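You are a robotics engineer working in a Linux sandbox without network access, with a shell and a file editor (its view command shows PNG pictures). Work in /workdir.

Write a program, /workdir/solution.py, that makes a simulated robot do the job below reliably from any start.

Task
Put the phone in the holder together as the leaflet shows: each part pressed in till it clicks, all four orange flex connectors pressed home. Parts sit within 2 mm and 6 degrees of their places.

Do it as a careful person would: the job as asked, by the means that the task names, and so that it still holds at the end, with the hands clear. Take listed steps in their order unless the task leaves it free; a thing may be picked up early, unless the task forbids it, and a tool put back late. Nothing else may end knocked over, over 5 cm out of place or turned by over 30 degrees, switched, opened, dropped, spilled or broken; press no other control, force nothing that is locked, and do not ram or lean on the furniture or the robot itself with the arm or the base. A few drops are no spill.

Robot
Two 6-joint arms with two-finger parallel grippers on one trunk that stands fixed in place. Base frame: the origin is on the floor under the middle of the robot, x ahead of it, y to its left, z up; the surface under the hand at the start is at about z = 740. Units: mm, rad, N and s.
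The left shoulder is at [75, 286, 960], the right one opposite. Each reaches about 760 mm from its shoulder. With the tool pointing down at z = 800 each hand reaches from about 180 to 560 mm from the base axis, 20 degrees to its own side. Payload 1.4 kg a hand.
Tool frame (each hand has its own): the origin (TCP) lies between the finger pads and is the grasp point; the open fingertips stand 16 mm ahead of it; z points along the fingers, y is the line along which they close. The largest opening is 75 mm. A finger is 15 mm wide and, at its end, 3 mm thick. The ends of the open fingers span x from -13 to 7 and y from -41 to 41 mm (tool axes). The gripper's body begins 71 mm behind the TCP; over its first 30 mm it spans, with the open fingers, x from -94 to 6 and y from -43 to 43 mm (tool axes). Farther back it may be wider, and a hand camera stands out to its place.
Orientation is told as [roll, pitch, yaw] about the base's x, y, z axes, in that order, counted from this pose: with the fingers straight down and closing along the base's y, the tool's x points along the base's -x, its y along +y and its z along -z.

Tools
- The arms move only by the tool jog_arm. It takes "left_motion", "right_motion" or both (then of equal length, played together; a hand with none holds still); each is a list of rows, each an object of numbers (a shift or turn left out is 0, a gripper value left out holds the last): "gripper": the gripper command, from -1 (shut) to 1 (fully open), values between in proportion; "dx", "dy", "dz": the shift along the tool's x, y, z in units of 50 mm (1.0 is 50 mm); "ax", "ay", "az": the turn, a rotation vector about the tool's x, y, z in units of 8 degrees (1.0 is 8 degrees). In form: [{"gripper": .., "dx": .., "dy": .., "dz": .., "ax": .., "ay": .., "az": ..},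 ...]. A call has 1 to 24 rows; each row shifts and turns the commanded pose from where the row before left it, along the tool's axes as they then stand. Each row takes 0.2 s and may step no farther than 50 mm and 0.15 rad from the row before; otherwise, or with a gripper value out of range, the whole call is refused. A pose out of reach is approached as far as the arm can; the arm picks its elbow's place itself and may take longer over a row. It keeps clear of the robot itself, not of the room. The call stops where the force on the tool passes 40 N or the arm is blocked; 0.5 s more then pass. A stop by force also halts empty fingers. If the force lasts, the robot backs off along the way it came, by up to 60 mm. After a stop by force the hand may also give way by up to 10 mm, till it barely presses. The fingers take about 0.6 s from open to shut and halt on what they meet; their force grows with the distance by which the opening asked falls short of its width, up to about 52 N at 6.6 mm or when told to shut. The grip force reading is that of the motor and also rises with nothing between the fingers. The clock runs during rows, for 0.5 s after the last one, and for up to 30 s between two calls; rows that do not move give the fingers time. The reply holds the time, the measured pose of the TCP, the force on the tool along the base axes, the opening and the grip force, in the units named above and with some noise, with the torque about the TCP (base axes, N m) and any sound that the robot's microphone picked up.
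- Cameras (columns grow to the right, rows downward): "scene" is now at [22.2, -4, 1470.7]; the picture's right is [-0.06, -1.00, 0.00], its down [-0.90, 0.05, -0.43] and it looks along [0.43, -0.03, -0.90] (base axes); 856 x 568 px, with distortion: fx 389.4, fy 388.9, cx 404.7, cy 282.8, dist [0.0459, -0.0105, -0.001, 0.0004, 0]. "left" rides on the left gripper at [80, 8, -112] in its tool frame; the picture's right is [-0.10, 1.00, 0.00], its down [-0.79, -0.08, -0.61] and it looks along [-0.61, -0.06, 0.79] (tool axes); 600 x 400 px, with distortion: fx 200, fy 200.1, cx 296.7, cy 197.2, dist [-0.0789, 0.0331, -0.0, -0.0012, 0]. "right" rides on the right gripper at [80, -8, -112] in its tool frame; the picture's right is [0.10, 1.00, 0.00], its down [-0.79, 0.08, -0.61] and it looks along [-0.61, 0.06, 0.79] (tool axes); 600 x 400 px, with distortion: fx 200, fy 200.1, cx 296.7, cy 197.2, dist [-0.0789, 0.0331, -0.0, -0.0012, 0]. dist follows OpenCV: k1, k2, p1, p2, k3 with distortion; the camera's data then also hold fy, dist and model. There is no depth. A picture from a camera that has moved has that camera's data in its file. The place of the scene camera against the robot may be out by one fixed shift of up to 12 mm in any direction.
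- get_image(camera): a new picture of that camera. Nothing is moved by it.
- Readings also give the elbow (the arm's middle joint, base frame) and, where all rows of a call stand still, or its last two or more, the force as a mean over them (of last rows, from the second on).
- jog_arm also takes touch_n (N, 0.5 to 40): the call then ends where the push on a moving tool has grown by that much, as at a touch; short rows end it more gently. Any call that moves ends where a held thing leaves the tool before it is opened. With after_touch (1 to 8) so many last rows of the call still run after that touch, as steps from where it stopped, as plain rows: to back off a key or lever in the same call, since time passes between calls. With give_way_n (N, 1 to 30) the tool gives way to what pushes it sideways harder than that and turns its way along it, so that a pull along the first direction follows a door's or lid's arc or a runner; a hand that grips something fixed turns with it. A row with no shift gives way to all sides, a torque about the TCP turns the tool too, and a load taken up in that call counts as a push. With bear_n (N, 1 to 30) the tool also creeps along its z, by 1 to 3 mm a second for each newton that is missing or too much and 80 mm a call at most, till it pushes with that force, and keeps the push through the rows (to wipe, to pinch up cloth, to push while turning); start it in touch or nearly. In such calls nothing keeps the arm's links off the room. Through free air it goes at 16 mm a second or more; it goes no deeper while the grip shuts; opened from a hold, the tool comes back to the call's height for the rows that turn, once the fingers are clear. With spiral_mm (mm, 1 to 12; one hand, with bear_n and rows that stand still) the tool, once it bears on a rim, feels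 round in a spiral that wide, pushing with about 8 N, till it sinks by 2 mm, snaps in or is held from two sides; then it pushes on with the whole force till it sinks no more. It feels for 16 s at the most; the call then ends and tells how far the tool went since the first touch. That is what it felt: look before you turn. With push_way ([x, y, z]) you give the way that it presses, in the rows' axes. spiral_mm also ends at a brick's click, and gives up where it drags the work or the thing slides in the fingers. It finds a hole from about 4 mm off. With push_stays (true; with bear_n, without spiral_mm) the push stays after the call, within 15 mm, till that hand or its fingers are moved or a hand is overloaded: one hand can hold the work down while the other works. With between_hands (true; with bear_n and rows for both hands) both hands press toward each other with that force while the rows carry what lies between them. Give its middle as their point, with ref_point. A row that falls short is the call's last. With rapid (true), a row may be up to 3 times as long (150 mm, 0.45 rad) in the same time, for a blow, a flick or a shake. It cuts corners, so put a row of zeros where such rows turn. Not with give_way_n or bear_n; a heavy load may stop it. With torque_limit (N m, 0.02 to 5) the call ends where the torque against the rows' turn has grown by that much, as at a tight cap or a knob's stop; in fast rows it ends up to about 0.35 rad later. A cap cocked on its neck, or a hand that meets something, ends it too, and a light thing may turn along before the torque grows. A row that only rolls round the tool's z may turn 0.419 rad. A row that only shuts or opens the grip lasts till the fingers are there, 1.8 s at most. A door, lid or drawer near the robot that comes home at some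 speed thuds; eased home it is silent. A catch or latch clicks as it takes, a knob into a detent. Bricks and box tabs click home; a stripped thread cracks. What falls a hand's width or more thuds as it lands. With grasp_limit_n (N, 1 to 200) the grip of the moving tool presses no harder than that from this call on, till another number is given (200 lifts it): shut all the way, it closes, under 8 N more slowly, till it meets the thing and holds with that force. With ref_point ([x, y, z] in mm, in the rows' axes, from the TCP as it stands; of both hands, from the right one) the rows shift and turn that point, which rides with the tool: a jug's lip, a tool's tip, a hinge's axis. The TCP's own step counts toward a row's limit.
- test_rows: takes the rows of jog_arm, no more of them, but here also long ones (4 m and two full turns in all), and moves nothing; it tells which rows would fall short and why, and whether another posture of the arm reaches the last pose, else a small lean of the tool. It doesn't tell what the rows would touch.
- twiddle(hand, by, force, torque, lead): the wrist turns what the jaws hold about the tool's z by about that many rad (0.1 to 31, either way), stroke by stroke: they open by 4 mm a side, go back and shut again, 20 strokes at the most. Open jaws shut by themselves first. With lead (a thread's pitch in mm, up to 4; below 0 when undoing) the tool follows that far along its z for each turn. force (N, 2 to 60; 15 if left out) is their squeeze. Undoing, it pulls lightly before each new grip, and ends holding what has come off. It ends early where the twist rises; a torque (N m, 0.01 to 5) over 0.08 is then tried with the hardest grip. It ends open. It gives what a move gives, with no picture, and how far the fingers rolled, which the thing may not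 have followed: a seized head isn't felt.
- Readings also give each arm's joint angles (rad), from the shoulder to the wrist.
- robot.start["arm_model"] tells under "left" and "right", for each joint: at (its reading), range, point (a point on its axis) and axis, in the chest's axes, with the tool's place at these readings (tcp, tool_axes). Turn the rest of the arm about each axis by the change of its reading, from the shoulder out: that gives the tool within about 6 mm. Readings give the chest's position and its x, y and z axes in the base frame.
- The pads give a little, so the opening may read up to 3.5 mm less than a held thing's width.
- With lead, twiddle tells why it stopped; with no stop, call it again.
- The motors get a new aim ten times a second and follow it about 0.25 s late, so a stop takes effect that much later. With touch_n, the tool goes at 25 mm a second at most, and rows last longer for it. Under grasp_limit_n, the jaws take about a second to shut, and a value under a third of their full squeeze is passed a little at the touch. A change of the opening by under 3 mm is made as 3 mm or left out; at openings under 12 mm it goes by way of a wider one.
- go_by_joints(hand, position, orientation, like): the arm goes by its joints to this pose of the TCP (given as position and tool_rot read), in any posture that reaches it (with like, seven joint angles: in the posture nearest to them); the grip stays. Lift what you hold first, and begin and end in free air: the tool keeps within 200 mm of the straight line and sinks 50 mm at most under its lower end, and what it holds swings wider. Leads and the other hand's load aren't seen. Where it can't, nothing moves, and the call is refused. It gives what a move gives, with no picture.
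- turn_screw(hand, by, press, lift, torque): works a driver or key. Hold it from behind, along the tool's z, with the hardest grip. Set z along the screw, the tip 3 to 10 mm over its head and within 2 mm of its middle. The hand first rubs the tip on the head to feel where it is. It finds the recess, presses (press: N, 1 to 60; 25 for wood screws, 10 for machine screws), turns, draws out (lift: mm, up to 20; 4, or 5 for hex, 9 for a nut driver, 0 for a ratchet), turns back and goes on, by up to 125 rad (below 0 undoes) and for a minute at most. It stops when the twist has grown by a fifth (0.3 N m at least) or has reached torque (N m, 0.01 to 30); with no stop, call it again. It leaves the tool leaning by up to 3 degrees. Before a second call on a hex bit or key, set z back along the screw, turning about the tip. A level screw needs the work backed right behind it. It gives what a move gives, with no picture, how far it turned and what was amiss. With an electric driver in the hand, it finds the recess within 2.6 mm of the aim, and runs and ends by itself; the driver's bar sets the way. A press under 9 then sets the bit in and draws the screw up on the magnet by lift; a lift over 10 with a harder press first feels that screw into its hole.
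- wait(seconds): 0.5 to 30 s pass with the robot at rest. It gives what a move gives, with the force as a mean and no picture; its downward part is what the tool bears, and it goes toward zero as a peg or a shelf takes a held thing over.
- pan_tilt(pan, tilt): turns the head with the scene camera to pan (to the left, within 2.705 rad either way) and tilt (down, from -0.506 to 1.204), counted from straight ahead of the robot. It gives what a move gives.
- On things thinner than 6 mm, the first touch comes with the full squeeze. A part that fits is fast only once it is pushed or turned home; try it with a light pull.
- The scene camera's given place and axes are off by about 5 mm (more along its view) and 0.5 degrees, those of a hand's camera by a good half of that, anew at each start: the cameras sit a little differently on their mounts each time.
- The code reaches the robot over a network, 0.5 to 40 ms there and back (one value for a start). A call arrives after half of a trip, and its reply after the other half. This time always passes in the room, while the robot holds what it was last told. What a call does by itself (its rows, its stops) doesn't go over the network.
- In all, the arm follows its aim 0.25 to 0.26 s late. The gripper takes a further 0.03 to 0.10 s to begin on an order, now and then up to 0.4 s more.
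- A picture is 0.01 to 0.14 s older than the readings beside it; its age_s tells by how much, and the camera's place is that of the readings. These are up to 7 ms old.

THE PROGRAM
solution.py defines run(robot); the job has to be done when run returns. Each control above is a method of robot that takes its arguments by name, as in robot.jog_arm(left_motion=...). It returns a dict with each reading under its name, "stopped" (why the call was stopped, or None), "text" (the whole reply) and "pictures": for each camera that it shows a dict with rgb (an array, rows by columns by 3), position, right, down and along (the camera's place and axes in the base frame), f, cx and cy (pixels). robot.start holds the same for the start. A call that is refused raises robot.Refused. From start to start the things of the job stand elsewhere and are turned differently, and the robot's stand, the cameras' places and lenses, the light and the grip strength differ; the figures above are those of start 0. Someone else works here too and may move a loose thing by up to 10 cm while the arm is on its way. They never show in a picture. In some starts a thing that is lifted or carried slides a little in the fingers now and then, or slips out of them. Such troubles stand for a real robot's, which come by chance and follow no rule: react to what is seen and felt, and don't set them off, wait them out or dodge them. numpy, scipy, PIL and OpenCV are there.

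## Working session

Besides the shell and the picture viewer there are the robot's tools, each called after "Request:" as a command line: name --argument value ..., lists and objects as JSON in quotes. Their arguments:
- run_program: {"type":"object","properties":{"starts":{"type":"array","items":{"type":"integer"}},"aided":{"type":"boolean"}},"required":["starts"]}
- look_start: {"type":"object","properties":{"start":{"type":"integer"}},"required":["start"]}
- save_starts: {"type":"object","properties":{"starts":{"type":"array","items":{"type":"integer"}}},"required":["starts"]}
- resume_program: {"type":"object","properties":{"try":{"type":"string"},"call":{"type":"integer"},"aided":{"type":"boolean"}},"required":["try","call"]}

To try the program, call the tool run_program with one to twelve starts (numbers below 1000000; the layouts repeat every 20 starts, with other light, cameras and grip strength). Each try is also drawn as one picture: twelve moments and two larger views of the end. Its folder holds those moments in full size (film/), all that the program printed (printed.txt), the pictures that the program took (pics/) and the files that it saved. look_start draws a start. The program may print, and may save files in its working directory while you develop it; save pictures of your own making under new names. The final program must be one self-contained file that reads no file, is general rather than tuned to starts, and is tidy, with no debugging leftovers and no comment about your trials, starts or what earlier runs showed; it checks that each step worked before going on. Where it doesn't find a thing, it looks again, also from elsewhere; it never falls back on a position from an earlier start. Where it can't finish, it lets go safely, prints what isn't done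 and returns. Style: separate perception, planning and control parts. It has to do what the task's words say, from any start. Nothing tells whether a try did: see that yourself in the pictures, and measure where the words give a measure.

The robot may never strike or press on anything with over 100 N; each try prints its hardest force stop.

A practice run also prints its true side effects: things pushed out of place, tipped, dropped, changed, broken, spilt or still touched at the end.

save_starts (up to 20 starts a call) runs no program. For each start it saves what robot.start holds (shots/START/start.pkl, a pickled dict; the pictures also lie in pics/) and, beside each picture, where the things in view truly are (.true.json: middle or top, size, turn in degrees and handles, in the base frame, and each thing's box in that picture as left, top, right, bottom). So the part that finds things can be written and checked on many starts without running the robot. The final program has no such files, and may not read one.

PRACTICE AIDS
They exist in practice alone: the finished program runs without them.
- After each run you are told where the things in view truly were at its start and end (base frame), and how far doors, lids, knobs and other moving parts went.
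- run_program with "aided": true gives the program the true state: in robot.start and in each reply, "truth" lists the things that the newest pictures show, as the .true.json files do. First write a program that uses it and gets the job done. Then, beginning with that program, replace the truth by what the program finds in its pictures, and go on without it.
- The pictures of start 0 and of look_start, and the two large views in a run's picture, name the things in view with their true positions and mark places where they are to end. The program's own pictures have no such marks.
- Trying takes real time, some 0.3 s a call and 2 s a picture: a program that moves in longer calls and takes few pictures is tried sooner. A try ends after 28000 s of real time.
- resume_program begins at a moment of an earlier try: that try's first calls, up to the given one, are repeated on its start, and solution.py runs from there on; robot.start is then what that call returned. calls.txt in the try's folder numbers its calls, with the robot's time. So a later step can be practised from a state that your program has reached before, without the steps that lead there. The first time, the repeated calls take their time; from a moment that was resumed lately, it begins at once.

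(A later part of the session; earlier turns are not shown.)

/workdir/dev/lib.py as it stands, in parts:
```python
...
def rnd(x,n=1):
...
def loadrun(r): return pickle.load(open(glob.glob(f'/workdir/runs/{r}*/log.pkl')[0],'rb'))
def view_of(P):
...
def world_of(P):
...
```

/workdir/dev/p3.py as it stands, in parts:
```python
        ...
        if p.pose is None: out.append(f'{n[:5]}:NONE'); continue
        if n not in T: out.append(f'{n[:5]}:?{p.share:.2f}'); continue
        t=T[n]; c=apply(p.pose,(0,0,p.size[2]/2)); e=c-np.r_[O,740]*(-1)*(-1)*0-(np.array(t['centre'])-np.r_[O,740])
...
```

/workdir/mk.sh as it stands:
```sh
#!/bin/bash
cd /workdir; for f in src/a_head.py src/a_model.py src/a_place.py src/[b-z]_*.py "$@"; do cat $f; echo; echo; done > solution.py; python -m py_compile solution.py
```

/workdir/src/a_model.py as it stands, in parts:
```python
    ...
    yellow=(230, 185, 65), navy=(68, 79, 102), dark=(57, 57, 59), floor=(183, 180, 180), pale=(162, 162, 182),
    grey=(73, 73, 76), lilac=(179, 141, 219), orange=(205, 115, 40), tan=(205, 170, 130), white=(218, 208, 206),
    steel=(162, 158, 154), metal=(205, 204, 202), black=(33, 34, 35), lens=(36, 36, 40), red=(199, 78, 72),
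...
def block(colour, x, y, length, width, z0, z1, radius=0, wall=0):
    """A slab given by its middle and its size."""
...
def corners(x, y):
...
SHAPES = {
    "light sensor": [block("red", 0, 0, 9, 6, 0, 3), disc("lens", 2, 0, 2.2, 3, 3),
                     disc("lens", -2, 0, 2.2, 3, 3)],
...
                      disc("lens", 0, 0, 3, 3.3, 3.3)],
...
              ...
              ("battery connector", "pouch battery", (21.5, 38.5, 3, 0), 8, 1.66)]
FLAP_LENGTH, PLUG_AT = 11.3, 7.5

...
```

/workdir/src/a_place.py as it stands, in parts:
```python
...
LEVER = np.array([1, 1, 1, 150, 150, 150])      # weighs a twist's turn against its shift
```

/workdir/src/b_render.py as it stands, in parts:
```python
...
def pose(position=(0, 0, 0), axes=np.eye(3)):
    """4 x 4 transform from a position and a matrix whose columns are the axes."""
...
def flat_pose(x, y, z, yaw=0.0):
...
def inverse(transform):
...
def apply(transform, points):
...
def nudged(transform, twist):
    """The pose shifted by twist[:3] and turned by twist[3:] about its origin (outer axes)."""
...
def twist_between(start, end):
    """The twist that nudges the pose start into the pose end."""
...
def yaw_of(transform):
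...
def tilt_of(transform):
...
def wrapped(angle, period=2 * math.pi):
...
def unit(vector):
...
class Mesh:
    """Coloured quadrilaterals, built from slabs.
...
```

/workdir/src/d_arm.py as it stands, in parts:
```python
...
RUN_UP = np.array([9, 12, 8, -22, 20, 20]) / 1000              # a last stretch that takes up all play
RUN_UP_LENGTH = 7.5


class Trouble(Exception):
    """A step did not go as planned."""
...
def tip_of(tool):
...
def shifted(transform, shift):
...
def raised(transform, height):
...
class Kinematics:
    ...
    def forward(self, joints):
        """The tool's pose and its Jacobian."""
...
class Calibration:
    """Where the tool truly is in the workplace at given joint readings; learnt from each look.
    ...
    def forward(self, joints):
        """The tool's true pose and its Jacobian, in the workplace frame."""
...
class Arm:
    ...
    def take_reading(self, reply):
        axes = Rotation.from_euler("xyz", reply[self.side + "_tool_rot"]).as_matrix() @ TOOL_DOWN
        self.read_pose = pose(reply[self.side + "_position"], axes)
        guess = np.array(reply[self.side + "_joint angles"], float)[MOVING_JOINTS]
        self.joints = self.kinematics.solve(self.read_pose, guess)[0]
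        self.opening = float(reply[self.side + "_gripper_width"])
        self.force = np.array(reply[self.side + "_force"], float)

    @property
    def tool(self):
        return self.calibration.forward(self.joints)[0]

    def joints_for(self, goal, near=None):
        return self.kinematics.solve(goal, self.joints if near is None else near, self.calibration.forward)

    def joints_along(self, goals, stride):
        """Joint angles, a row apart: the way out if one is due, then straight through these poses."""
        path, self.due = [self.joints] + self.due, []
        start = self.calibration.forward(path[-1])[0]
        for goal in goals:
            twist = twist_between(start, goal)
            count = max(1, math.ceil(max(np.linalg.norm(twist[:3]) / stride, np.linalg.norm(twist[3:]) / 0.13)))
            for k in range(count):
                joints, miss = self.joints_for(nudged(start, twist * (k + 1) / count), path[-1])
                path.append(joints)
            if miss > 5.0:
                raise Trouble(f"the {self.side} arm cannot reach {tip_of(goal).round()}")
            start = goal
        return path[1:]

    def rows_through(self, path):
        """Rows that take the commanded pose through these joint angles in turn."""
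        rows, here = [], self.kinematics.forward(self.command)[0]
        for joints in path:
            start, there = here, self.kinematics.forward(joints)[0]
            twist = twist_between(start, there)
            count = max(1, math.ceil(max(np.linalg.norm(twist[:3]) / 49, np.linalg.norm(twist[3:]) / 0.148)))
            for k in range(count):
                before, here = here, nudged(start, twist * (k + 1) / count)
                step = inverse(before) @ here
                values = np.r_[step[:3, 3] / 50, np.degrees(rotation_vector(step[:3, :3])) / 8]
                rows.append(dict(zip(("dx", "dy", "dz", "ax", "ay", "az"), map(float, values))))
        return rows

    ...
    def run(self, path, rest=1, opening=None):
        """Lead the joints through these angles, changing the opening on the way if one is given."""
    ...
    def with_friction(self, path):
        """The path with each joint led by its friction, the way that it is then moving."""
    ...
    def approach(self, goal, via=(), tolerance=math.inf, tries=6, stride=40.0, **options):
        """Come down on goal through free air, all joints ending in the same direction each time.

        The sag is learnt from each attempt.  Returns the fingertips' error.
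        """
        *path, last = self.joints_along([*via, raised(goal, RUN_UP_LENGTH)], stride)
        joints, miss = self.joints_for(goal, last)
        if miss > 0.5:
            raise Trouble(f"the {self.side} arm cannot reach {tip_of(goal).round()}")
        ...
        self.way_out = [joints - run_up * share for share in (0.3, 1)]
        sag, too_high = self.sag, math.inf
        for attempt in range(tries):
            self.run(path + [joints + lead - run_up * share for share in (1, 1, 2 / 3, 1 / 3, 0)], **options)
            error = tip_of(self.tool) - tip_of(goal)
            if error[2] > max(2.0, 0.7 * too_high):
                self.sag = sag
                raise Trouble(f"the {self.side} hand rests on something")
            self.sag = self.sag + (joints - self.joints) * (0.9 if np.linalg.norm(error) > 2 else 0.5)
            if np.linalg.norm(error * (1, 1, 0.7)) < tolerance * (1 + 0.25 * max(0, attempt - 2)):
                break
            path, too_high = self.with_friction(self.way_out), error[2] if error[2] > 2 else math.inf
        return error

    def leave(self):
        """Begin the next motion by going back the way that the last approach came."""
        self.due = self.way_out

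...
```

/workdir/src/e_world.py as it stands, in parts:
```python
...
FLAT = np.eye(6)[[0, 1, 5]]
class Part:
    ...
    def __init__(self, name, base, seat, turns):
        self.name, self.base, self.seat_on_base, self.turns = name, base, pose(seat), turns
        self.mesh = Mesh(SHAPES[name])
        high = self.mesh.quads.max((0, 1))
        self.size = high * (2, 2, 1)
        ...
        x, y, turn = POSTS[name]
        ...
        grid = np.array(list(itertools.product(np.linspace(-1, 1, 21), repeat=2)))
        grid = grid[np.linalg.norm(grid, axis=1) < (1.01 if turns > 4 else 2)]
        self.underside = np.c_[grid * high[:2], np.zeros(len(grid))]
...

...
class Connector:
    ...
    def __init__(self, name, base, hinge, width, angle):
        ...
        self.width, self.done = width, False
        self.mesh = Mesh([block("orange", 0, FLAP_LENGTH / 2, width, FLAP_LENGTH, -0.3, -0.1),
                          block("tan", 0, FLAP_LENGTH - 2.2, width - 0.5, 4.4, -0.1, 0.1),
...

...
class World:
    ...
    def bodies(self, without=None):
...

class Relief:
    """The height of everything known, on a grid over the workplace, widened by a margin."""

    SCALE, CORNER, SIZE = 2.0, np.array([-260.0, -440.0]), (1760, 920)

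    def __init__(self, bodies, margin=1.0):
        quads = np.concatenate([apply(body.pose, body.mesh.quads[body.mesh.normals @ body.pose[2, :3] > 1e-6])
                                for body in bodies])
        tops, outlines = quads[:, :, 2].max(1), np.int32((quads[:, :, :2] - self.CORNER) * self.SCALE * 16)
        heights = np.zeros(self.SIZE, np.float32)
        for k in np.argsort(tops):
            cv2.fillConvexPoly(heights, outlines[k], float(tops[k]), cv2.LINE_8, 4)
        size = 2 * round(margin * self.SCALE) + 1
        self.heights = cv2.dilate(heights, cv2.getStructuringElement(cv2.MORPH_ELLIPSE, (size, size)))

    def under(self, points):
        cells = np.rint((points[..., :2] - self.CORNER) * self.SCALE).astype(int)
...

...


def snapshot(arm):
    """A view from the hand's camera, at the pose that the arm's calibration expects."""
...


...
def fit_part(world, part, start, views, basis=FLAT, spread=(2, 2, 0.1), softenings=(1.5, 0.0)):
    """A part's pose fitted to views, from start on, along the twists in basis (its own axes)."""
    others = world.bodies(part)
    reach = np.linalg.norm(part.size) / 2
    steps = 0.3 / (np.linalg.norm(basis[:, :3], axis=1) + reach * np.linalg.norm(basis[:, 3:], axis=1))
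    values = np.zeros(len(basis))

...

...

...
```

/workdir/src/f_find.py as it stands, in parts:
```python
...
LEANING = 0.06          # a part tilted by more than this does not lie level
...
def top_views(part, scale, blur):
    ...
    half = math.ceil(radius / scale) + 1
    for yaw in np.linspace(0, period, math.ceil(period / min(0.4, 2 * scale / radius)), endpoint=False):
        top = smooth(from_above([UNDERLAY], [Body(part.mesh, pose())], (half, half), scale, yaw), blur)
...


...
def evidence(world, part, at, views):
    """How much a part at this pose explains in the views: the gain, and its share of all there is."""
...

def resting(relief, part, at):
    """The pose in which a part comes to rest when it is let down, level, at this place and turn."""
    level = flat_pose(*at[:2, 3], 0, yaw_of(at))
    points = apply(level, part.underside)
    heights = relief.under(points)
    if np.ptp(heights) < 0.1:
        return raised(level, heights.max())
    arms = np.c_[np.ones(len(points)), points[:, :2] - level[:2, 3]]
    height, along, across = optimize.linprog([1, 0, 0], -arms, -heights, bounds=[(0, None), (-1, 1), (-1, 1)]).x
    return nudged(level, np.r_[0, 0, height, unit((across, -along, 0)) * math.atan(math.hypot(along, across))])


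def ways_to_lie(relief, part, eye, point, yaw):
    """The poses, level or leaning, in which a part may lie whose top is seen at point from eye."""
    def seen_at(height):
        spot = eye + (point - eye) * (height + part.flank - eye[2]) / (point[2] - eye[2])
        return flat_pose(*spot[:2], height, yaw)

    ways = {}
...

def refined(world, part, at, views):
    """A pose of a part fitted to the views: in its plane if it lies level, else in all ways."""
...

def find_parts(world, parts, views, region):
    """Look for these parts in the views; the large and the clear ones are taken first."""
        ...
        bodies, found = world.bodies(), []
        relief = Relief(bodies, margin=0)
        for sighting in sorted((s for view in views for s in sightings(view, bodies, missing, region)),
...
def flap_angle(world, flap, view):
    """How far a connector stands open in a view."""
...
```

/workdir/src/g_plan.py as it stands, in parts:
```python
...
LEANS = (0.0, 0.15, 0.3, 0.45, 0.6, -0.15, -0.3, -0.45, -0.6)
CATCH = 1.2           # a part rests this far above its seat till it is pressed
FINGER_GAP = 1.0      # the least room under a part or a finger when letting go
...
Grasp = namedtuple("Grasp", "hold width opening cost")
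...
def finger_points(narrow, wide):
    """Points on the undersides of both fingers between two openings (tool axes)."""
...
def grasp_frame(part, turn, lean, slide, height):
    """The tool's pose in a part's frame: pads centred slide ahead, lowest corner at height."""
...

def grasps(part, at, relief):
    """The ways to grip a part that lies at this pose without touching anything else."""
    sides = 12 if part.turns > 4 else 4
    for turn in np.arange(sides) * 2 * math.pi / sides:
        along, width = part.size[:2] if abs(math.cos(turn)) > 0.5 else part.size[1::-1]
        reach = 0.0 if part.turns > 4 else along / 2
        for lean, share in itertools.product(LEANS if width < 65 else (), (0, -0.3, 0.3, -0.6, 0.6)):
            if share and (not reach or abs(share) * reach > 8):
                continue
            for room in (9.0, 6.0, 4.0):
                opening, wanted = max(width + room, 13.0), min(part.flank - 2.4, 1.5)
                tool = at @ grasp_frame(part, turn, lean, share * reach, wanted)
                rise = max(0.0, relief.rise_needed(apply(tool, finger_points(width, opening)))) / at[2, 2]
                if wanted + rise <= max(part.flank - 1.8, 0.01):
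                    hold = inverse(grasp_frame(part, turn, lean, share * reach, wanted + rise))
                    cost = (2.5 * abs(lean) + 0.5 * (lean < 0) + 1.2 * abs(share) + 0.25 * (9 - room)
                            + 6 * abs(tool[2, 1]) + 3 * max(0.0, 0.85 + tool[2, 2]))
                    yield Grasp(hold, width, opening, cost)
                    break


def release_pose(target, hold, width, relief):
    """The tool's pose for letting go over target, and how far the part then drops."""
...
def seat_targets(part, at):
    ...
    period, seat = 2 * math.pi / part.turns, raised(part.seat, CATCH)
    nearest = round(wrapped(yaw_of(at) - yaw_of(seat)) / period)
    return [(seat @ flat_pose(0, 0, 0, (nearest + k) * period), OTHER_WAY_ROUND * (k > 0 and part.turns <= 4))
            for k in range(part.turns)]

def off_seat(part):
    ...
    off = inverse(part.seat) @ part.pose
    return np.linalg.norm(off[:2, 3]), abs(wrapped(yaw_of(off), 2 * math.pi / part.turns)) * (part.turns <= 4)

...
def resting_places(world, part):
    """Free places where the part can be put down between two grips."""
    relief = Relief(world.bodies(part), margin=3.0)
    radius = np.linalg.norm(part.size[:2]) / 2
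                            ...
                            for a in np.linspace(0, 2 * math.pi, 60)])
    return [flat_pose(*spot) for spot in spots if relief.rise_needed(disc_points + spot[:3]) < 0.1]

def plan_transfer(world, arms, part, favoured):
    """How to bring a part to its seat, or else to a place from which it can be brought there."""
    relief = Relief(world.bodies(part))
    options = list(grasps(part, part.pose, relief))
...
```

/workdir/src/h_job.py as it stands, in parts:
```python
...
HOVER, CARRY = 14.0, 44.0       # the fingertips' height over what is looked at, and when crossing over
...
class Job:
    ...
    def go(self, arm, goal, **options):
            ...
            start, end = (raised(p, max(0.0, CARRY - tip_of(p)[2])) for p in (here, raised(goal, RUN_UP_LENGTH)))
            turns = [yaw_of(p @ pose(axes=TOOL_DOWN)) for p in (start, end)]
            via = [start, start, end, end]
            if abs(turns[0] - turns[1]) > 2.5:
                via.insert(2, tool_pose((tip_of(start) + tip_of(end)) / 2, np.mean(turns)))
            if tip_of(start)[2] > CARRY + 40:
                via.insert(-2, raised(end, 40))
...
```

View /tmp/a.png

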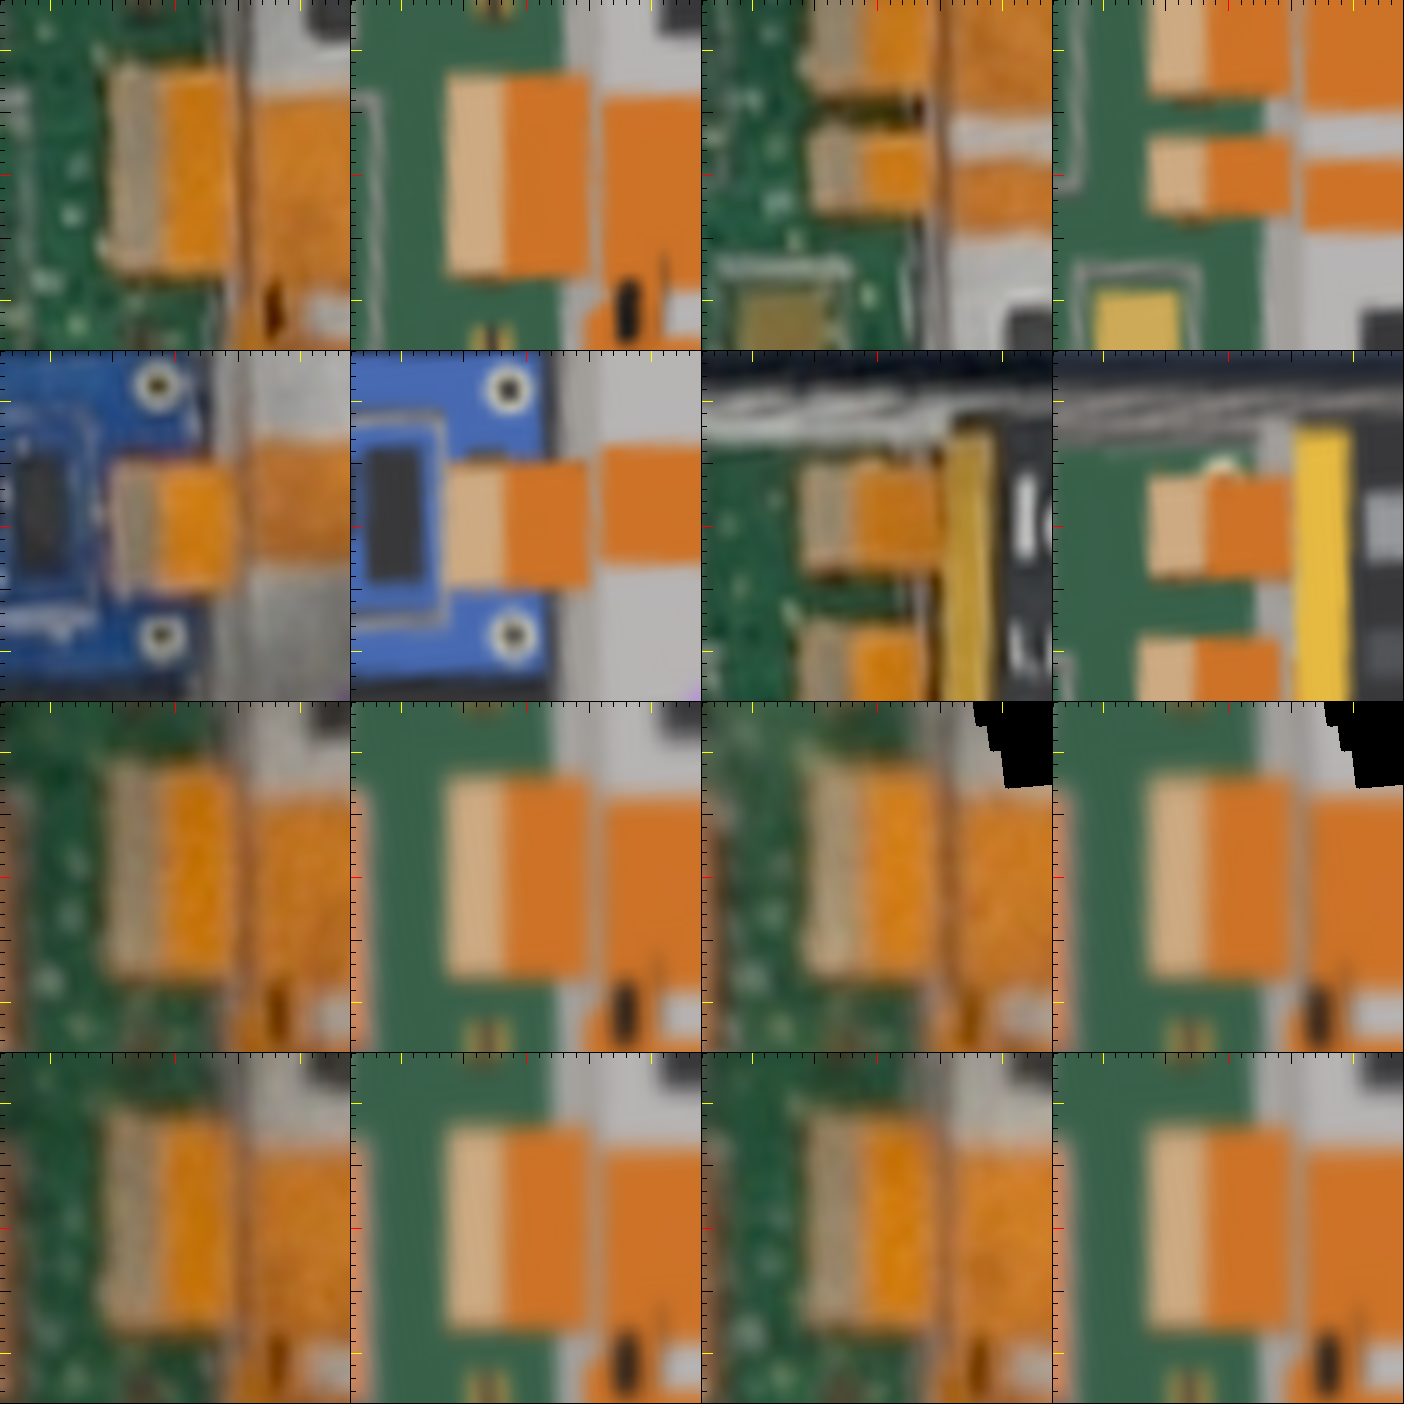

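```bash
cd /workdir && python - <<'E'
def sub(p,a,b,n=1):
    s=open(p).read(); assert a in s,(p,a); open(p,'w').write(s.replace(a,b))
def cut(p,a,b,new):
    s=open(p).read(); i=s.index(a); j=s.index(b,i) if b else len(s); open(p,'w').write(s[:i]+new+s[j:])
open('dev/ed.py','w').write('''def sub(p,a,b):
    p='/workdir/src/'+p if '/' not in p else p; s=open(p).read(); assert a in s,(p,a); open(p,'w').write(s.replace(a,b))
def cut(p,a,b,new):
    p='/workdir/src/'+p if '/' not in p else p; s=open(p).read(); i=s.index(a); j=s.index(b,i+1) if b else len(s); open(p,'w').write(s[:i]+new+s[j:])
''')
sub('src/a_model.py','FLAP_LENGTH, PLUG_AT = 11.3, 7.5','FLAP_LENGTH, PLUG_AT = 10.6, 7.5')
sub('src/a_model.py','tan=(205, 170, 130)','tan=(175, 155, 122)')
cut('src/e_world.py','        self.mesh = Mesh([block("orange"','    @property\n    def hinge','''        self.mesh = Mesh([block("orange", 0, FLAP_LENGTH / 2, width, FLAP_LENGTH, 0.3, 0.6),
                          block("tan", 0, FLAP_LENGTH - 2.1, width, 4.2, 0.6, 0.8),
                          block("black", 0, PLUG_AT, width - 2, 1.4, -0.8, 0.3)])

''')
cut('src/e_world.py','class Relief:','    def under(','''class Relief:
    """The height of everything known, on a grid over the workplace."""

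    SCALE, CORNER, SIZE = 2.0, np.array([-260.0, -440.0]), (1760, 920)

    def __init__(self, bodies):
        quads = np.concatenate([apply(body.pose, body.mesh.quads[body.mesh.normals @ body.pose[2, :3] > 1e-6])
                                for body in bodies])
        tops, outlines = quads[:, :, 2].max(1), np.int32((quads[:, :, :2] - self.CORNER) * self.SCALE * 16)
        self.heights = {0: np.zeros(self.SIZE, np.float32)}
        for k in np.argsort(tops):
            cv2.fillConvexPoly(self.heights[0], outlines[k], float(tops[k]), cv2.LINE_8, 4)

''')
cut('src/e_world.py','    def under(','def snapshot(','''    def under(self, points, margin=0):
        """The greatest height within margin of each point."""
        if margin not in self.heights:
            size = 2 * round(margin * self.SCALE) + 1
            round_patch = cv2.getStructuringElement(cv2.MORPH_ELLIPSE, (size, size))
            self.heights[margin] = cv2.dilate(self.heights[0], round_patch)
        cells = np.rint((points[..., :2] - self.CORNER) * self.SCALE).astype(int)
        return self.heights[margin][cells[..., 1].clip(0, self.SIZE[0] - 1), cells[..., 0].clip(0, self.SIZE[1] - 1)]

    def rise_needed(self, points, margin=1.0):
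        """How far the points must go up to be clear of everything."""
        return float((self.under(points, margin) - points[:, 2]).max())


''')
sub('src/f_find.py',', margin=0)',')')
cut('src/f_find.py','def resting(','def ways_to_lie(','''def resting(relief, part, at):
    """The pose in which a part comes to rest when it is let down from this one."""
    level, points = flat_pose(*at[:2, 3], 0, yaw_of(at)), apply(at, part.underside)
    heights = relief.under(points)
    if np.ptp(heights) < 0.1:
        return raised(level, heights.max())
    arms = np.c_[np.ones(len(points)), points[:, :2] - level[:2, 3]]
    height, along, across = optimize.linprog([1, 0, 0], -arms, -heights, bounds=[(0, None), (-1, 1), (-1, 1)]).x
    return nudged(level, np.r_[0, 0, height, unit((across, -along, 0)) * math.atan(math.hypot(along, across))])


def can_rest(relief, part, at):
    """Whether the part would stay at this pose or at one very near it."""
    rests = (resting(relief, part, shifted(at, (x, y, 0))) for x, y in [(0, 0)] + corners(0.7, 0.7))
    return any(abs(rest[2, 3] - at[2, 3]) < 1.2 and rest[:3, 2] @ at[:3, 2] > 0.97 for rest in rests)


''')
cut('src/f_find.py','def refined(','def find_parts(','''def refined(world, part, relief, at, views):
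    """A part's pose fitted to the views in its own plane; if it leans, that follows its supports."""
    at = fit_part(world, part, at, views, FLAT, (2, 2, 0.2))
    for _ in range(2 * (tilt_of(at) > LEANING)):
        rest = resting(relief, part, at)
        if tilt_of(rest) > LEANING:
            at = fit_part(world, part, rest, views, FLAT, (2, 2, 0.2), (0.0,))
    return at


def settle(world, part, relief, views, eye, point, yaw):
    """The pose that explains the views best for a part seen at point, and its share of evidence."""
    best = (0.0, None, 0.0)
    for way in ways_to_lie(relief, part, eye, point, yaw):
        at = refined(world, part, relief, way, views)
        gain, share = evidence(world, part, at, views)
        best = max(best, (gain * (1 if can_rest(relief, part, at) else 0.85), at, share), key=lambda choice: choice[0])
    return best[1:]


''')
# round parts: no turn is fitted
sub('src/e_world.py','''    others = world.bodies(part)
    reach''','''    others = world.bodies(part)
    if part.round:
        basis, spread = basis[:-1], spread[:-1]
    reach''')
sub('src/e_world.py','''        self.mesh = Mesh(SHAPES[name])
''','''        self.mesh, self.round = Mesh(SHAPES[name]), turns > 4
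''')
sub('src/e_world.py','(1.01 if turns > 4 else 2)','(1.01 if self.round else 2)')
sub('src/f_find.py','''    for yaw in np.linspace(0, period, math.ceil(period / min(0.4, 2 * scale / radius)), endpoint=False):''','''    count = 1 if part.round else math.ceil(period / min(0.4, 2 * scale / radius))
    for yaw in np.linspace(0, period, count, endpoint=False):''')
# planner
cut('src/g_plan.py','def grasps(','def release_pose(','''def grasps(part, at, relief):
    """The ways to grip a part that lies at this pose without touching anything else."""
    for turn in np.linspace(0, 2 * math.pi, max(part.turns, 4), endpoint=False):
        along, width = part.size[:2] if abs(math.cos(turn)) > 0.5 else part.size[1::-1]
        reach, wanted = 0.0 if part.round else along / 2, min(part.flank - 2.4, 1.5)
        for lean, share in itertools.product(LEANS if width < 65 else (), (0, -0.3, 0.3, -0.6, 0.6)):
            if share and (not reach or abs(share) * reach > 8):
                continue
            tool = at @ grasp_frame(part, turn, lean, share * reach, wanted)
            for room, margin, tightness in CLEARANCES:
                opening = max(width + room, 13.0)
                rise = max(0.0, relief.rise_needed(apply(tool, finger_points(width, opening)), margin)) / at[2, 2]
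                if wanted + rise <= max(part.flank - 1.8, 0.01):
                    hold = inverse(grasp_frame(part, turn, lean, share * reach, wanted + rise))
                    cost = (2.5 * abs(lean) + 0.5 * (lean < 0) + 1.2 * abs(share) + tightness
                            + 6 * abs(tool[2, 1]) + 3 * max(0.0, 0.85 + tool[2, 2]))
                    yield Grasp(hold, width, opening, cost)
                    break


''')
sub('src/g_plan.py','CATCH = 1.2 ','''CLEARANCES = ((9, 2.5, 0), (6, 2.5, 0.6), (6, 1.5, 1.6), (4, 1, 3))    # room in the jaws, room round them, cost
CATCH = 1.2 ''')
sub('src/g_plan.py','Relief(world.bodies(part), margin=3.0)','Relief(world.bodies(part))')
sub('src/g_plan.py','rise_needed(disc_points + spot[:3]) < 0.1','rise_needed(disc_points + spot[:3], 3) < 0.1')
sub('src/g_plan.py','OTHER_WAY_ROUND * (k > 0 and part.turns <= 4))\n            for k in range(part.turns)]','OTHER_WAY_ROUND * (k > 0))\n            for k in range(1 if part.round else part.turns)]')
sub('src/g_plan.py','nearest = round(wrapped(yaw_of(at) - yaw_of(seat)) / period)','nearest = 0 if part.round else round(wrapped(yaw_of(at) - yaw_of(seat)) / period)')
sub('src/g_plan.py','* (part.turns <= 4)','* (not part.round)')
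# arm
cut('src/d_arm.py','    def joints_along(','    def rows_through(','''    def joints_along(self, goals, stride):
        """Joint angles, a row apart: the way out if one is due, then through these poses.

        The fingertips go straight; the hand turns as it would if each joint moved evenly.
        """
        path, self.due = [self.joints] + self.due, []
        for goal in goals:
            first = path[-1]
            start = self.calibration.forward(first)[0]
            twist = twist_between(start, goal)
            last = self.joints_for(goal, first if np.linalg.norm(twist * LEVER) < 60 else Calibration.MIDDLE)[0]
            count = max(1, math.ceil(max(np.linalg.norm(twist[:3]) / stride, np.abs(last - first).max() / 0.16)))
            for share in np.arange(1, count) / count:
                joints = first + share * (last - first)
                tool, tip = self.calibration.forward(joints)[0], tip_of(start) + share * (tip_of(goal) - tip_of(start))
                path.append(self.joints_for(shifted(tool, tip - tip_of(tool)), joints)[0])
            path.append(last)
        return path[1:]

''')
cut('src/d_arm.py','        sag, too_high =','    def leave(','''        for attempt in range(tries):
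            self.run(path + [joints + lead - run_up * share for share in (1, 1, 2 / 3, 1 / 3, 0)], **options)
            error = tip_of(self.tool) - tip_of(goal)
            if self.force[2] > BLOCKED and error[2] > 0.5:
                raise Trouble(f"the {self.side} hand has come down on something")
            if self.force[2] < BLOCKED:
                self.sag = self.sag + (joints - self.joints) * (0.9 if np.linalg.norm(error) > 2 else 0.5)
            else:
                self.sag = self.sag - 0.25 * run_up
            if np.linalg.norm(error * (1, 1, 0.7)) < tolerance * (1 + 0.25 * max(0, attempt - 2)):
                break
            path = self.with_friction(self.way_out)
        return error

''')
sub('src/d_arm.py','RUN_UP_LENGTH = 7.5\n','RUN_UP_LENGTH = 7.5\nBLOCKED = 13.0      # an upward force that is more than friction shows\n')
cut('src/h_job.py',"            turns = [yaw_of","            if tip_of(start)[2] > CARRY","            via = [start, start, end, end]\n")
E
cd dev; sed -i 's/    out=\[\]/    out=[]; V=None/; s/{p.share:.2f}/{evidence(W,p,p.pose,p.views)[1]:.2f}/g' p3.py;  (python p3.py 015_start44 015_start67 015_start88 > /tmp/o1 2>&1 &  python p3.py 015_start131 015_start195 015_start219 >/tmp/o2 2>&1; wait; cat /tmp/o1 /tmp/o2 | sed 's/ [a-z -]*:0\.[0-9]*\( [^e]\|$\)/\1/g;s/ [a-z -]*:0\.[0-9]*\( [^e]\|$\)/\1/g')
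python - <<'E'
from lib import *
for r in ('016_start100','016_start111'):
  LOG,PICS=loadrun(r)
  f=[];
  for i,P in enumerate(PICS):
    if P['call'] and np.abs(P['surprise']).max()>0 and LOG[P['call']-2][0]=='jog_arm': f.append(LOG[P['call']-2][2][P['side']+'_force'][2])
  print(np.percentile(f,[0,5,50,95,98,100]))
LOG,PICS=loadrun('016_start100')
for i in (63,64,65,67,69,71):
    P=PICS[i]; W=world_of(P); print(rnd(flap_angle(W,W.connectors['display connector'],view_of(P)),2),end=' ')
E
```

```text
015_start44 6.9 logic:0.90 coppe:0.98 e[0.2, -0.1, 0] y-1 t29/30 main port :0.74 e[0, 0.3, -0.2] y2 t21/31 louds:0.86
015_start67 4.5 logic:0.88 wide-:0.61 e[-0.1, 0, -0.1] y4 t0/0 port :0.63 e[0.5, -0.4, 0] y-1 t24/25 louds:0.83
015_start88 6.3 logic:0.90 main vibra:0.90 louds:0.52 e[0.3, -0.3, 0] y-1 t34/40
015_start131 7.7 selfi:0.77 earpi:0.78 e[1.6, 0.8, -3.5] y5 t0/38 main vibra:0.90 speak:0.96
015_start195 5.8 selfi:0.79 e[-0.1, -0.4, -0.5] y-4 t0/0 coppe:0.97 wide-:0.65 e[0, 0.2, -0.1] y-4 t0/0 vibra:0.88 speak:0.93 e[0, 0.3, -0.4] y0 t6/6
015_start219 6.2 logic:0.88 coppe:0.86 e[0.1, 0, -0.4] y-0 t21/23 vibra:0.92 speak:0.95
[-0.2    0.055  2.     3.145 12.754 21.7  ]
[-0.9  -0.8   1.55  3.15  7.15 18.  ]
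1.8 1.5 0.15 0.15 0.15 0.15 
```

```bash
cd /workdir && wc -l src/*.py dev/x2.py && cat mk.sh && cat src/a_head.py src/a_model.py src/a_place.py
```

```text
   10 src/a_head.py
  126 src/a_model.py
   38 src/a_place.py
  270 src/b_render.py
  127 src/c_align.py
  271 src/d_arm.py
  175 src/e_world.py
  235 src/f_find.py
  208 src/g_plan.py
  289 src/h_job.py
  102 dev/x2.py
 1851 total
#!/bin/bash
cd /workdir; for f in src/a_head.py src/a_model.py src/a_place.py src/[b-z]_*.py "$@"; do cat $f; echo; echo; done > solution.py; python -m py_compile solution.py
import functools
import itertools
import math
from collections import namedtuple

import cv2
import numpy as np
from scipy import fft, optimize
from scipy.spatial.transform import Rotation

# ---------------------------------------------------------------------------
# What the things look like (mm).  The workplace frame has its origin on the
# table under the middle of the phone; x points away from the robot, y left.
# ---------------------------------------------------------------------------

PALETTE = dict(
    sheet=(85, 130, 172), line=(103, 149, 191), mat=(83, 156, 147), post=(92, 171, 161), plate=(162, 163, 168),
    yellow=(230, 185, 65), navy=(68, 79, 102), dark=(57, 57, 59), floor=(183, 180, 180), pale=(162, 162, 182),
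    grey=(73, 73, 76), lilac=(179, 141, 219), orange=(205, 115, 40), tan=(175, 155, 122), white=(218, 208, 206),
    steel=(162, 158, 154), metal=(205, 204, 202), black=(33, 34, 35), lens=(36, 36, 40), red=(199, 78, 72),
    blue=(72, 106, 178), pcb=(57, 97, 74), ivory=(240, 232, 200), olive=(175, 155, 100), gold=(205, 170, 87),
    tin=(228, 227, 227), copper=(224, 140, 92), brass=(196, 167, 80), spot=(130, 118, 98), print=(150, 152, 155),
    faint=(82, 84, 88), label=(205, 206, 210), coal=(78, 80, 83), ash=(112, 115, 120), tape=(160, 128, 72),
    finger=(42, 44, 44), pad=(66, 70, 68))
SIDE_SHADE = dict(plate=0.7, mat=0.55, dark=0.6, steel=0.5, navy=0.5)     # else 0.36


def block(colour, x, y, length, width, z0, z1, radius=0, wall=0):
    """A slab given by its middle and its size."""
    return colour, x - length / 2, x + length / 2, y - width / 2, y + width / 2, z0, z1, radius, wall


def disc(colour, x, y, diameter, z0, z1):
    return block(colour, x, y, diameter, diameter, z0, z1, diameter)


def corners(x, y):
    return [(x, y), (-x, y), (-x, -y), (x, -y)]


def shield(colour, length, width):
    return [block(colour, 0, 0, length, width, 0, 2)] + [
        block("spot", x, y, 1, 1, 2, 2) for x, y in corners(length / 2 - 2, width / 2 - 2)]


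def board(colour, length, width, x, y):
    return [block(colour, 0, 0, length, width, 0, BOARD)] + [
        disc(shade, *corner, size, BOARD, BOARD)
        for corner in corners(x, y) for shade, size in (("ivory", 3.6), ("lens", 1.8))]


def plate(length, width, radius):
    """Corners of a plate whose two corners on the +y side (radius < 0: -y side) are round."""
    size, angles = abs(radius), np.linspace(0, math.pi / 2, 5)
    arc = np.c_[length / 2 - size + size * np.cos(angles), width / 2 - size + size * np.sin(angles)]
    rim = np.r_[arc, arc[::-1] * (-1, 1), [(-length / 2, -width / 2), (length / 2, -width / 2)]]
    return rim * np.sign(radius)


def fence(x, y, length, width):
    return block("steel", x, y, length + 1.9, width + 1.9, BOARD, BOARD + 1.2, 0, 0.5)


def socket(x, y, length):
    return [block("gold", x, y, length, 2.8, BOARD, BOARD + 1.1),
            block("lens", x, y, length, 0.9, BOARD + 1.1, BOARD + 1.1)]


MAT, POST, FLOOR, BOARD = 3.0, 9.9, 16.9, 1.2
SHAPES = {
    "light sensor": [block("red", 0, 0, 9, 6, 0, 3), disc("lens", 2, 0, 2.2, 3, 3),
                     disc("lens", -2, 0, 2.2, 3, 3)],
    "selfie camera": [block("dark", 0, 0, 6, 6, 0, 2.6), disc("metal", 0, 0, 5.3, 2.6, 3.3),
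                      disc("lens", 0, 0, 3, 3.3, 3.3)],
    "earpiece": [block("metal", 0, 0, 13, 6, 0, 3.1), block("grey", 0, 0, 9.2, 3.1, 3.1, 3.1)],
    "logic board": board("pcb", 58, 37, 26.4, 15.9) + [
        fence(21.7, 7.05, 10, 16), fence(0.5, 6, 20, 18), fence(-20.3, 9.9, 12, 12),
        fence(-21.7, -8.45, 8, 8),
        block("gold", -20.3, 9.9, 9.6, 9.6, BOARD, BOARD), block("gold", -21.7, -8.45, 6.7, 6.7, BOARD, BOARD),
        block("dark", 21.5, 9.25, 6.7, 7.8, BOARD, 1.8), block("dark", 20.6, 2.1, 3.5, 3.3, BOARD, 1.8),
        block("dark", 0.5, 8.5, 13.7, 8.8, BOARD, 1.8), block("dark", -1.4, 0.45, 7.6, 3.5, BOARD, 1.8),
        *socket(22, -13.05, 7.6), *socket(4.6, -13.05, 15.6), *socket(-10.1, -13.05, 5.6)],
    "tin shield": shield("tin", 10, 16),
    "copper shield": shield("copper", 20, 18),
    "wide-angle camera": [block("blue", 0, 0, 8, 8, 0, 3.3), disc("dark", 0, 0, 6.4, 3.3, 4.1),
                          disc("lens", 0, 0, 4.4, 4.1, 4.1)],
    "main camera": [block("metal", 0, 0, 12, 12, 0, 3.6), disc("dark", 0, 0, 9.4, 3.6, 4.3),
                    disc("lens", 0, 0, 6, 4.3, 4.3)],
    "port board": board("blue", 26, 27, 10, 11) + [
        fence(0, 0.15, 15, 9), block("dark", 0, 1.5, 10.6, 4.5, BOARD, 1.6),
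        block("dark", -1.5, -2.7, 5.7, 2, BOARD, 1.6), *socket(0, 9.1, 9.7),
        block("metal", 0, -10.05, 8.2, 6.6, BOARD, 3.6)],
    "brass shield": shield("brass", 15, 9),
    "vibration motor": [disc("metal", 0, 0, 10, 0, 3), disc("grey", 0, 0, 7.2, 3, 3)],
    "earphone jack": [block("ivory", 0, 0, 6, 12, 0, 4)] + [
        block("olive", 0, y, 4.6, 1.1, 4, 4) for y in (-3.4, 0, 3.4)],
    "loudspeaker": [block("dark", 0, 0, 15, 23, 0, 3.6), block("metal", 0, 0, 10.2, 14.6, 3.6, 3.6),
                    block("grey", 0, 0, 5.8, 10, 3.6, 3.6)],
    "pouch battery": [block("dark", 0, 0, 58, 76, 0, 5), block("yellow", 0, 36, 55, 4, 5, 5),
                      block("print", 20, 16.75, 5, 31.5, 5, 5), block("faint", 10, 7.75, 3.5, 49.5, 5, 5),
                      block("print", -1.25, 9.25, 6.5, 46.5, 5, 5), block("faint", -18, 14.25, 15, 36.5, 5, 5),
                      block("label", -18.5, -22.75, 12, 22.5, 5, 5)],
    "speaker cover": [("coal", plate(74, 34, -10), 0, 1), block("ash", 8.5, 3.9, 30, 18.6, 1, 1),
                      block("tape", 31.8, 1.75, 3, 21.1, 1, 1), block("tape", -8.85, -13.3, 30.3, 3, 1, 1)],
    "camera cover": [("coal", plate(74, 52, 10).clip((x0, y0), (x1, y1)), 0, 1) for x0, x1, y0, y1 in (
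        (-13, 37, -26, 26), (-37, -27, -26, 26), (-27, -13, 12, 26), (-27, -13, -26, -18.5))] + [
        block("ash", 9.3, -4.05, 30.2, 35.5, 1, 1), block("tape", 32.65, -2, 3.3, 38, 1, 1),
        block("tape", -6.5, 21.8, 31, 3, 1, 1)]}

# The leaflet's order.  For each part: what it sits on, its seat there (x, y, z), and in how
# many turns about its upright axis it looks and fits the same.
STEPS = [
    ("light sensor", None, (-19, 75.75, FLOOR), 2), ("selfie camera", None, (0, 75.75, FLOOR), 4),
    ("earpiece", None, (20.1, 75.75, FLOOR), 2), ("logic board", None, (0, 51.4, FLOOR), 1),
    ("tin shield", "logic board", (21.7, 7.05, BOARD), 2), ("copper shield", "logic board", (0.5, 6, BOARD), 2),
    ("wide-angle camera", "logic board", (-21.7, -8.45, BOARD), 4),
    ("main camera", "logic board", (-20.3, 9.9, BOARD), 4), ("port board", None, (0, -65.9, FLOOR), 1),
    ("brass shield", "port board", (0, 0.15, BOARD), 2), ("vibration motor", None, (27.35, -58.3, FLOOR), 12),
    ("earphone jack", None, (21.57, -72.25, FLOOR), 2), ("loudspeaker", None, (-24.5, -64.6, FLOOR), 2),
    ("pouch battery", None, (0, -8.5, FLOOR), 1), ("speaker cover", None, (0, -65, 21), 1),
    ("camera cover", None, (0, 56.7, 21), 1)]

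# Flex connectors: what they hang on, their hinge there (x, y, z, turn), width and open angle.
CONNECTORS = [("display connector", None, (4.4, 30.7, 19.5, 0), 16, 2.09),
              ("fingerprint connector", None, (-10.1, 30.7, 19.5, 0), 6, 2.09),
              ("port connector", None, (-0.2, -48.8, 20.2, math.pi), 10, 2.09),
              ("battery connector", "pouch battery", (21.5, 38.5, 3, 0), 8, 1.66)]
FLAP_LENGTH, PLUG_AT = 10.6, 7.5

ORDER = [name for name, *_ in STEPS[:13] + CONNECTORS[:3] + STEPS[13:14] + CONNECTORS[3:] + STEPS[14:]]

# A finger from its tip up, in tool axes: x and z of its near and far edge, then how far its
# inner face and the outer side of its near and far edge stand off the opening.
FINGER = np.array([(6, 16.1, -4.5, 16, 0.1, 2.6, 2.6), (5.8, -9.6, -18.9, 1.8, 0.3, 7.7, 6),
                   (5.7, -27.4, -37.7, -20, 1.5, 15, 11), (5.3, -48.5, -60, -40, 2.8, 24.2, 16)])
SHUT_OVERLAP = 2.25

# The holder with the phone's frame in it, and the two mats.
HOLDER = [
    block("plate", 0, 0, 111, 203.2, MAT, 13.6),
    *(block("yellow", x, y, 7.4, 13.2, 13.6, 18.2) for x, y in corners(41.05, 58)),
    *(block("yellow", 0, y, 27.5, 7.3, 13.6, 18.2) for y in (86, -86)),
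    block("navy", 0, 0, 73.5, 163.7, 13.6, 19.7, 9.45, 1.3),
    block("dark", 0, 0, 71.2, 161.4, FLOOR, FLOOR, 8.5),
    *((colour, *extent, FLOOR, FLOOR) for colour, *extent in (
        ("floor", -30.1, 30.1, -50.8, 71), ("pale", -12.1, 11.9, 46.4, 66.2), ("grey", -27.3, -15.5, 55.4, 67.2),
        ("dark", 17.4, 27.1, -43.2, 24.9), ("dark", -27.2, -19.6, -43.2, 24.9),
        ("lilac", 15.4, 25.1, -14.2, -8.2), ("lilac", 15.4, 25.1, -40.3, -34.4), ("lilac", -27.3, -17.6, -14.2, -8.2),
        ("orange", [(12.3, 30.1), (-3.3, 30.1), (-3.3, -20.1), (4.7, -20.1), (12.3, -8)]),
        ("orange", [(4.7, -14.8), (-3.3, -14.8), (-4.8, -22.1), (-4.8, -47.4), (4.7, -47.4)]),
        ("orange", -13.1, -7.4, 12.2, 30.1), ("white", 0.9, 11.2, 3.7, 14))),
    *(block("steel", x, 11.4, 0.7, 117, FLOOR, 18.7) for x in (30.35, -30.35)),
    block("steel", 0, 70.9, 59.5, 0.4, FLOOR, 18.7), block("steel", 0, 31.05, 59.5, 2.5, FLOOR, 19.3),
    block("steel", 0, -49.15, 59.5, 2.6, FLOOR, 18.7), block("steel", 33.3, 5.3, 0.6, 112, FLOOR, 17.3),
    *(block("steel", *extent, FLOOR, 18.2, radius, 0.47) for *extent, radius in (
        (20, 75.75, 14.9, 8.7, 0), (0, 75.75, 8.4, 8.7, 0), (-19.05, 75.75, 11, 8.7, 0),
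        (27.35, -58.3, 12, 12.4, 6), (21.5, -72.2, 8.6, 14, 0), (-24.55, -64.4, 17.1, 25.4, 0))),
    *(block("black", x, -66.5, 1.1, 28.1, FLOOR, 17.3) for x in (14, -14))]
MATS = [block("mat", -20.2, y, 249.1, 199, 0, MAT) for y in (224.9, -224.9)]
GRID = ([block("line", 50 * k - 10.3, 0, 0.8, 900, 0, 0) for k in range(-4, 4)]
        + [block("line", -40, 50 * k - 10.3, 400, 0.8, 0, 0) for k in range(-8, 10)])
WORKPLACE = (-190, 115, -385, 385)

# The mats have a post for each part, 0.7 times its size: x, y and turn in degrees.
POSTS = {
    "light sensor": (-115, 275, 5), "selfie camera": (-115, 155, 8), "earpiece": (-115, 215, -6),
    "logic board": (45, 170, -4), "tin shield": (-62, 225, -7), "copper shield": (-62, 160, 6),
    "wide-angle camera": (-12, 225, -5), "main camera": (-62, 290, 9.5), "camera cover": (52, 280, 3),
    "port board": (-112, -163, 5), "brass shield": (-112, -230, -7), "vibration motor": (-112, -287, 0),
    "earphone jack": (-55, -240, 8), "loudspeaker": (-55, -167, -6), "pouch battery": (42, -183, 3),
    "speaker cover": (42, -287, -4)}

TABLE = 740.0                                   # the table's height in the robot's base frame
LEVER = np.array([1, 1, 1, 150, 150, 150])      # weighs a twist's turn against its shift
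```

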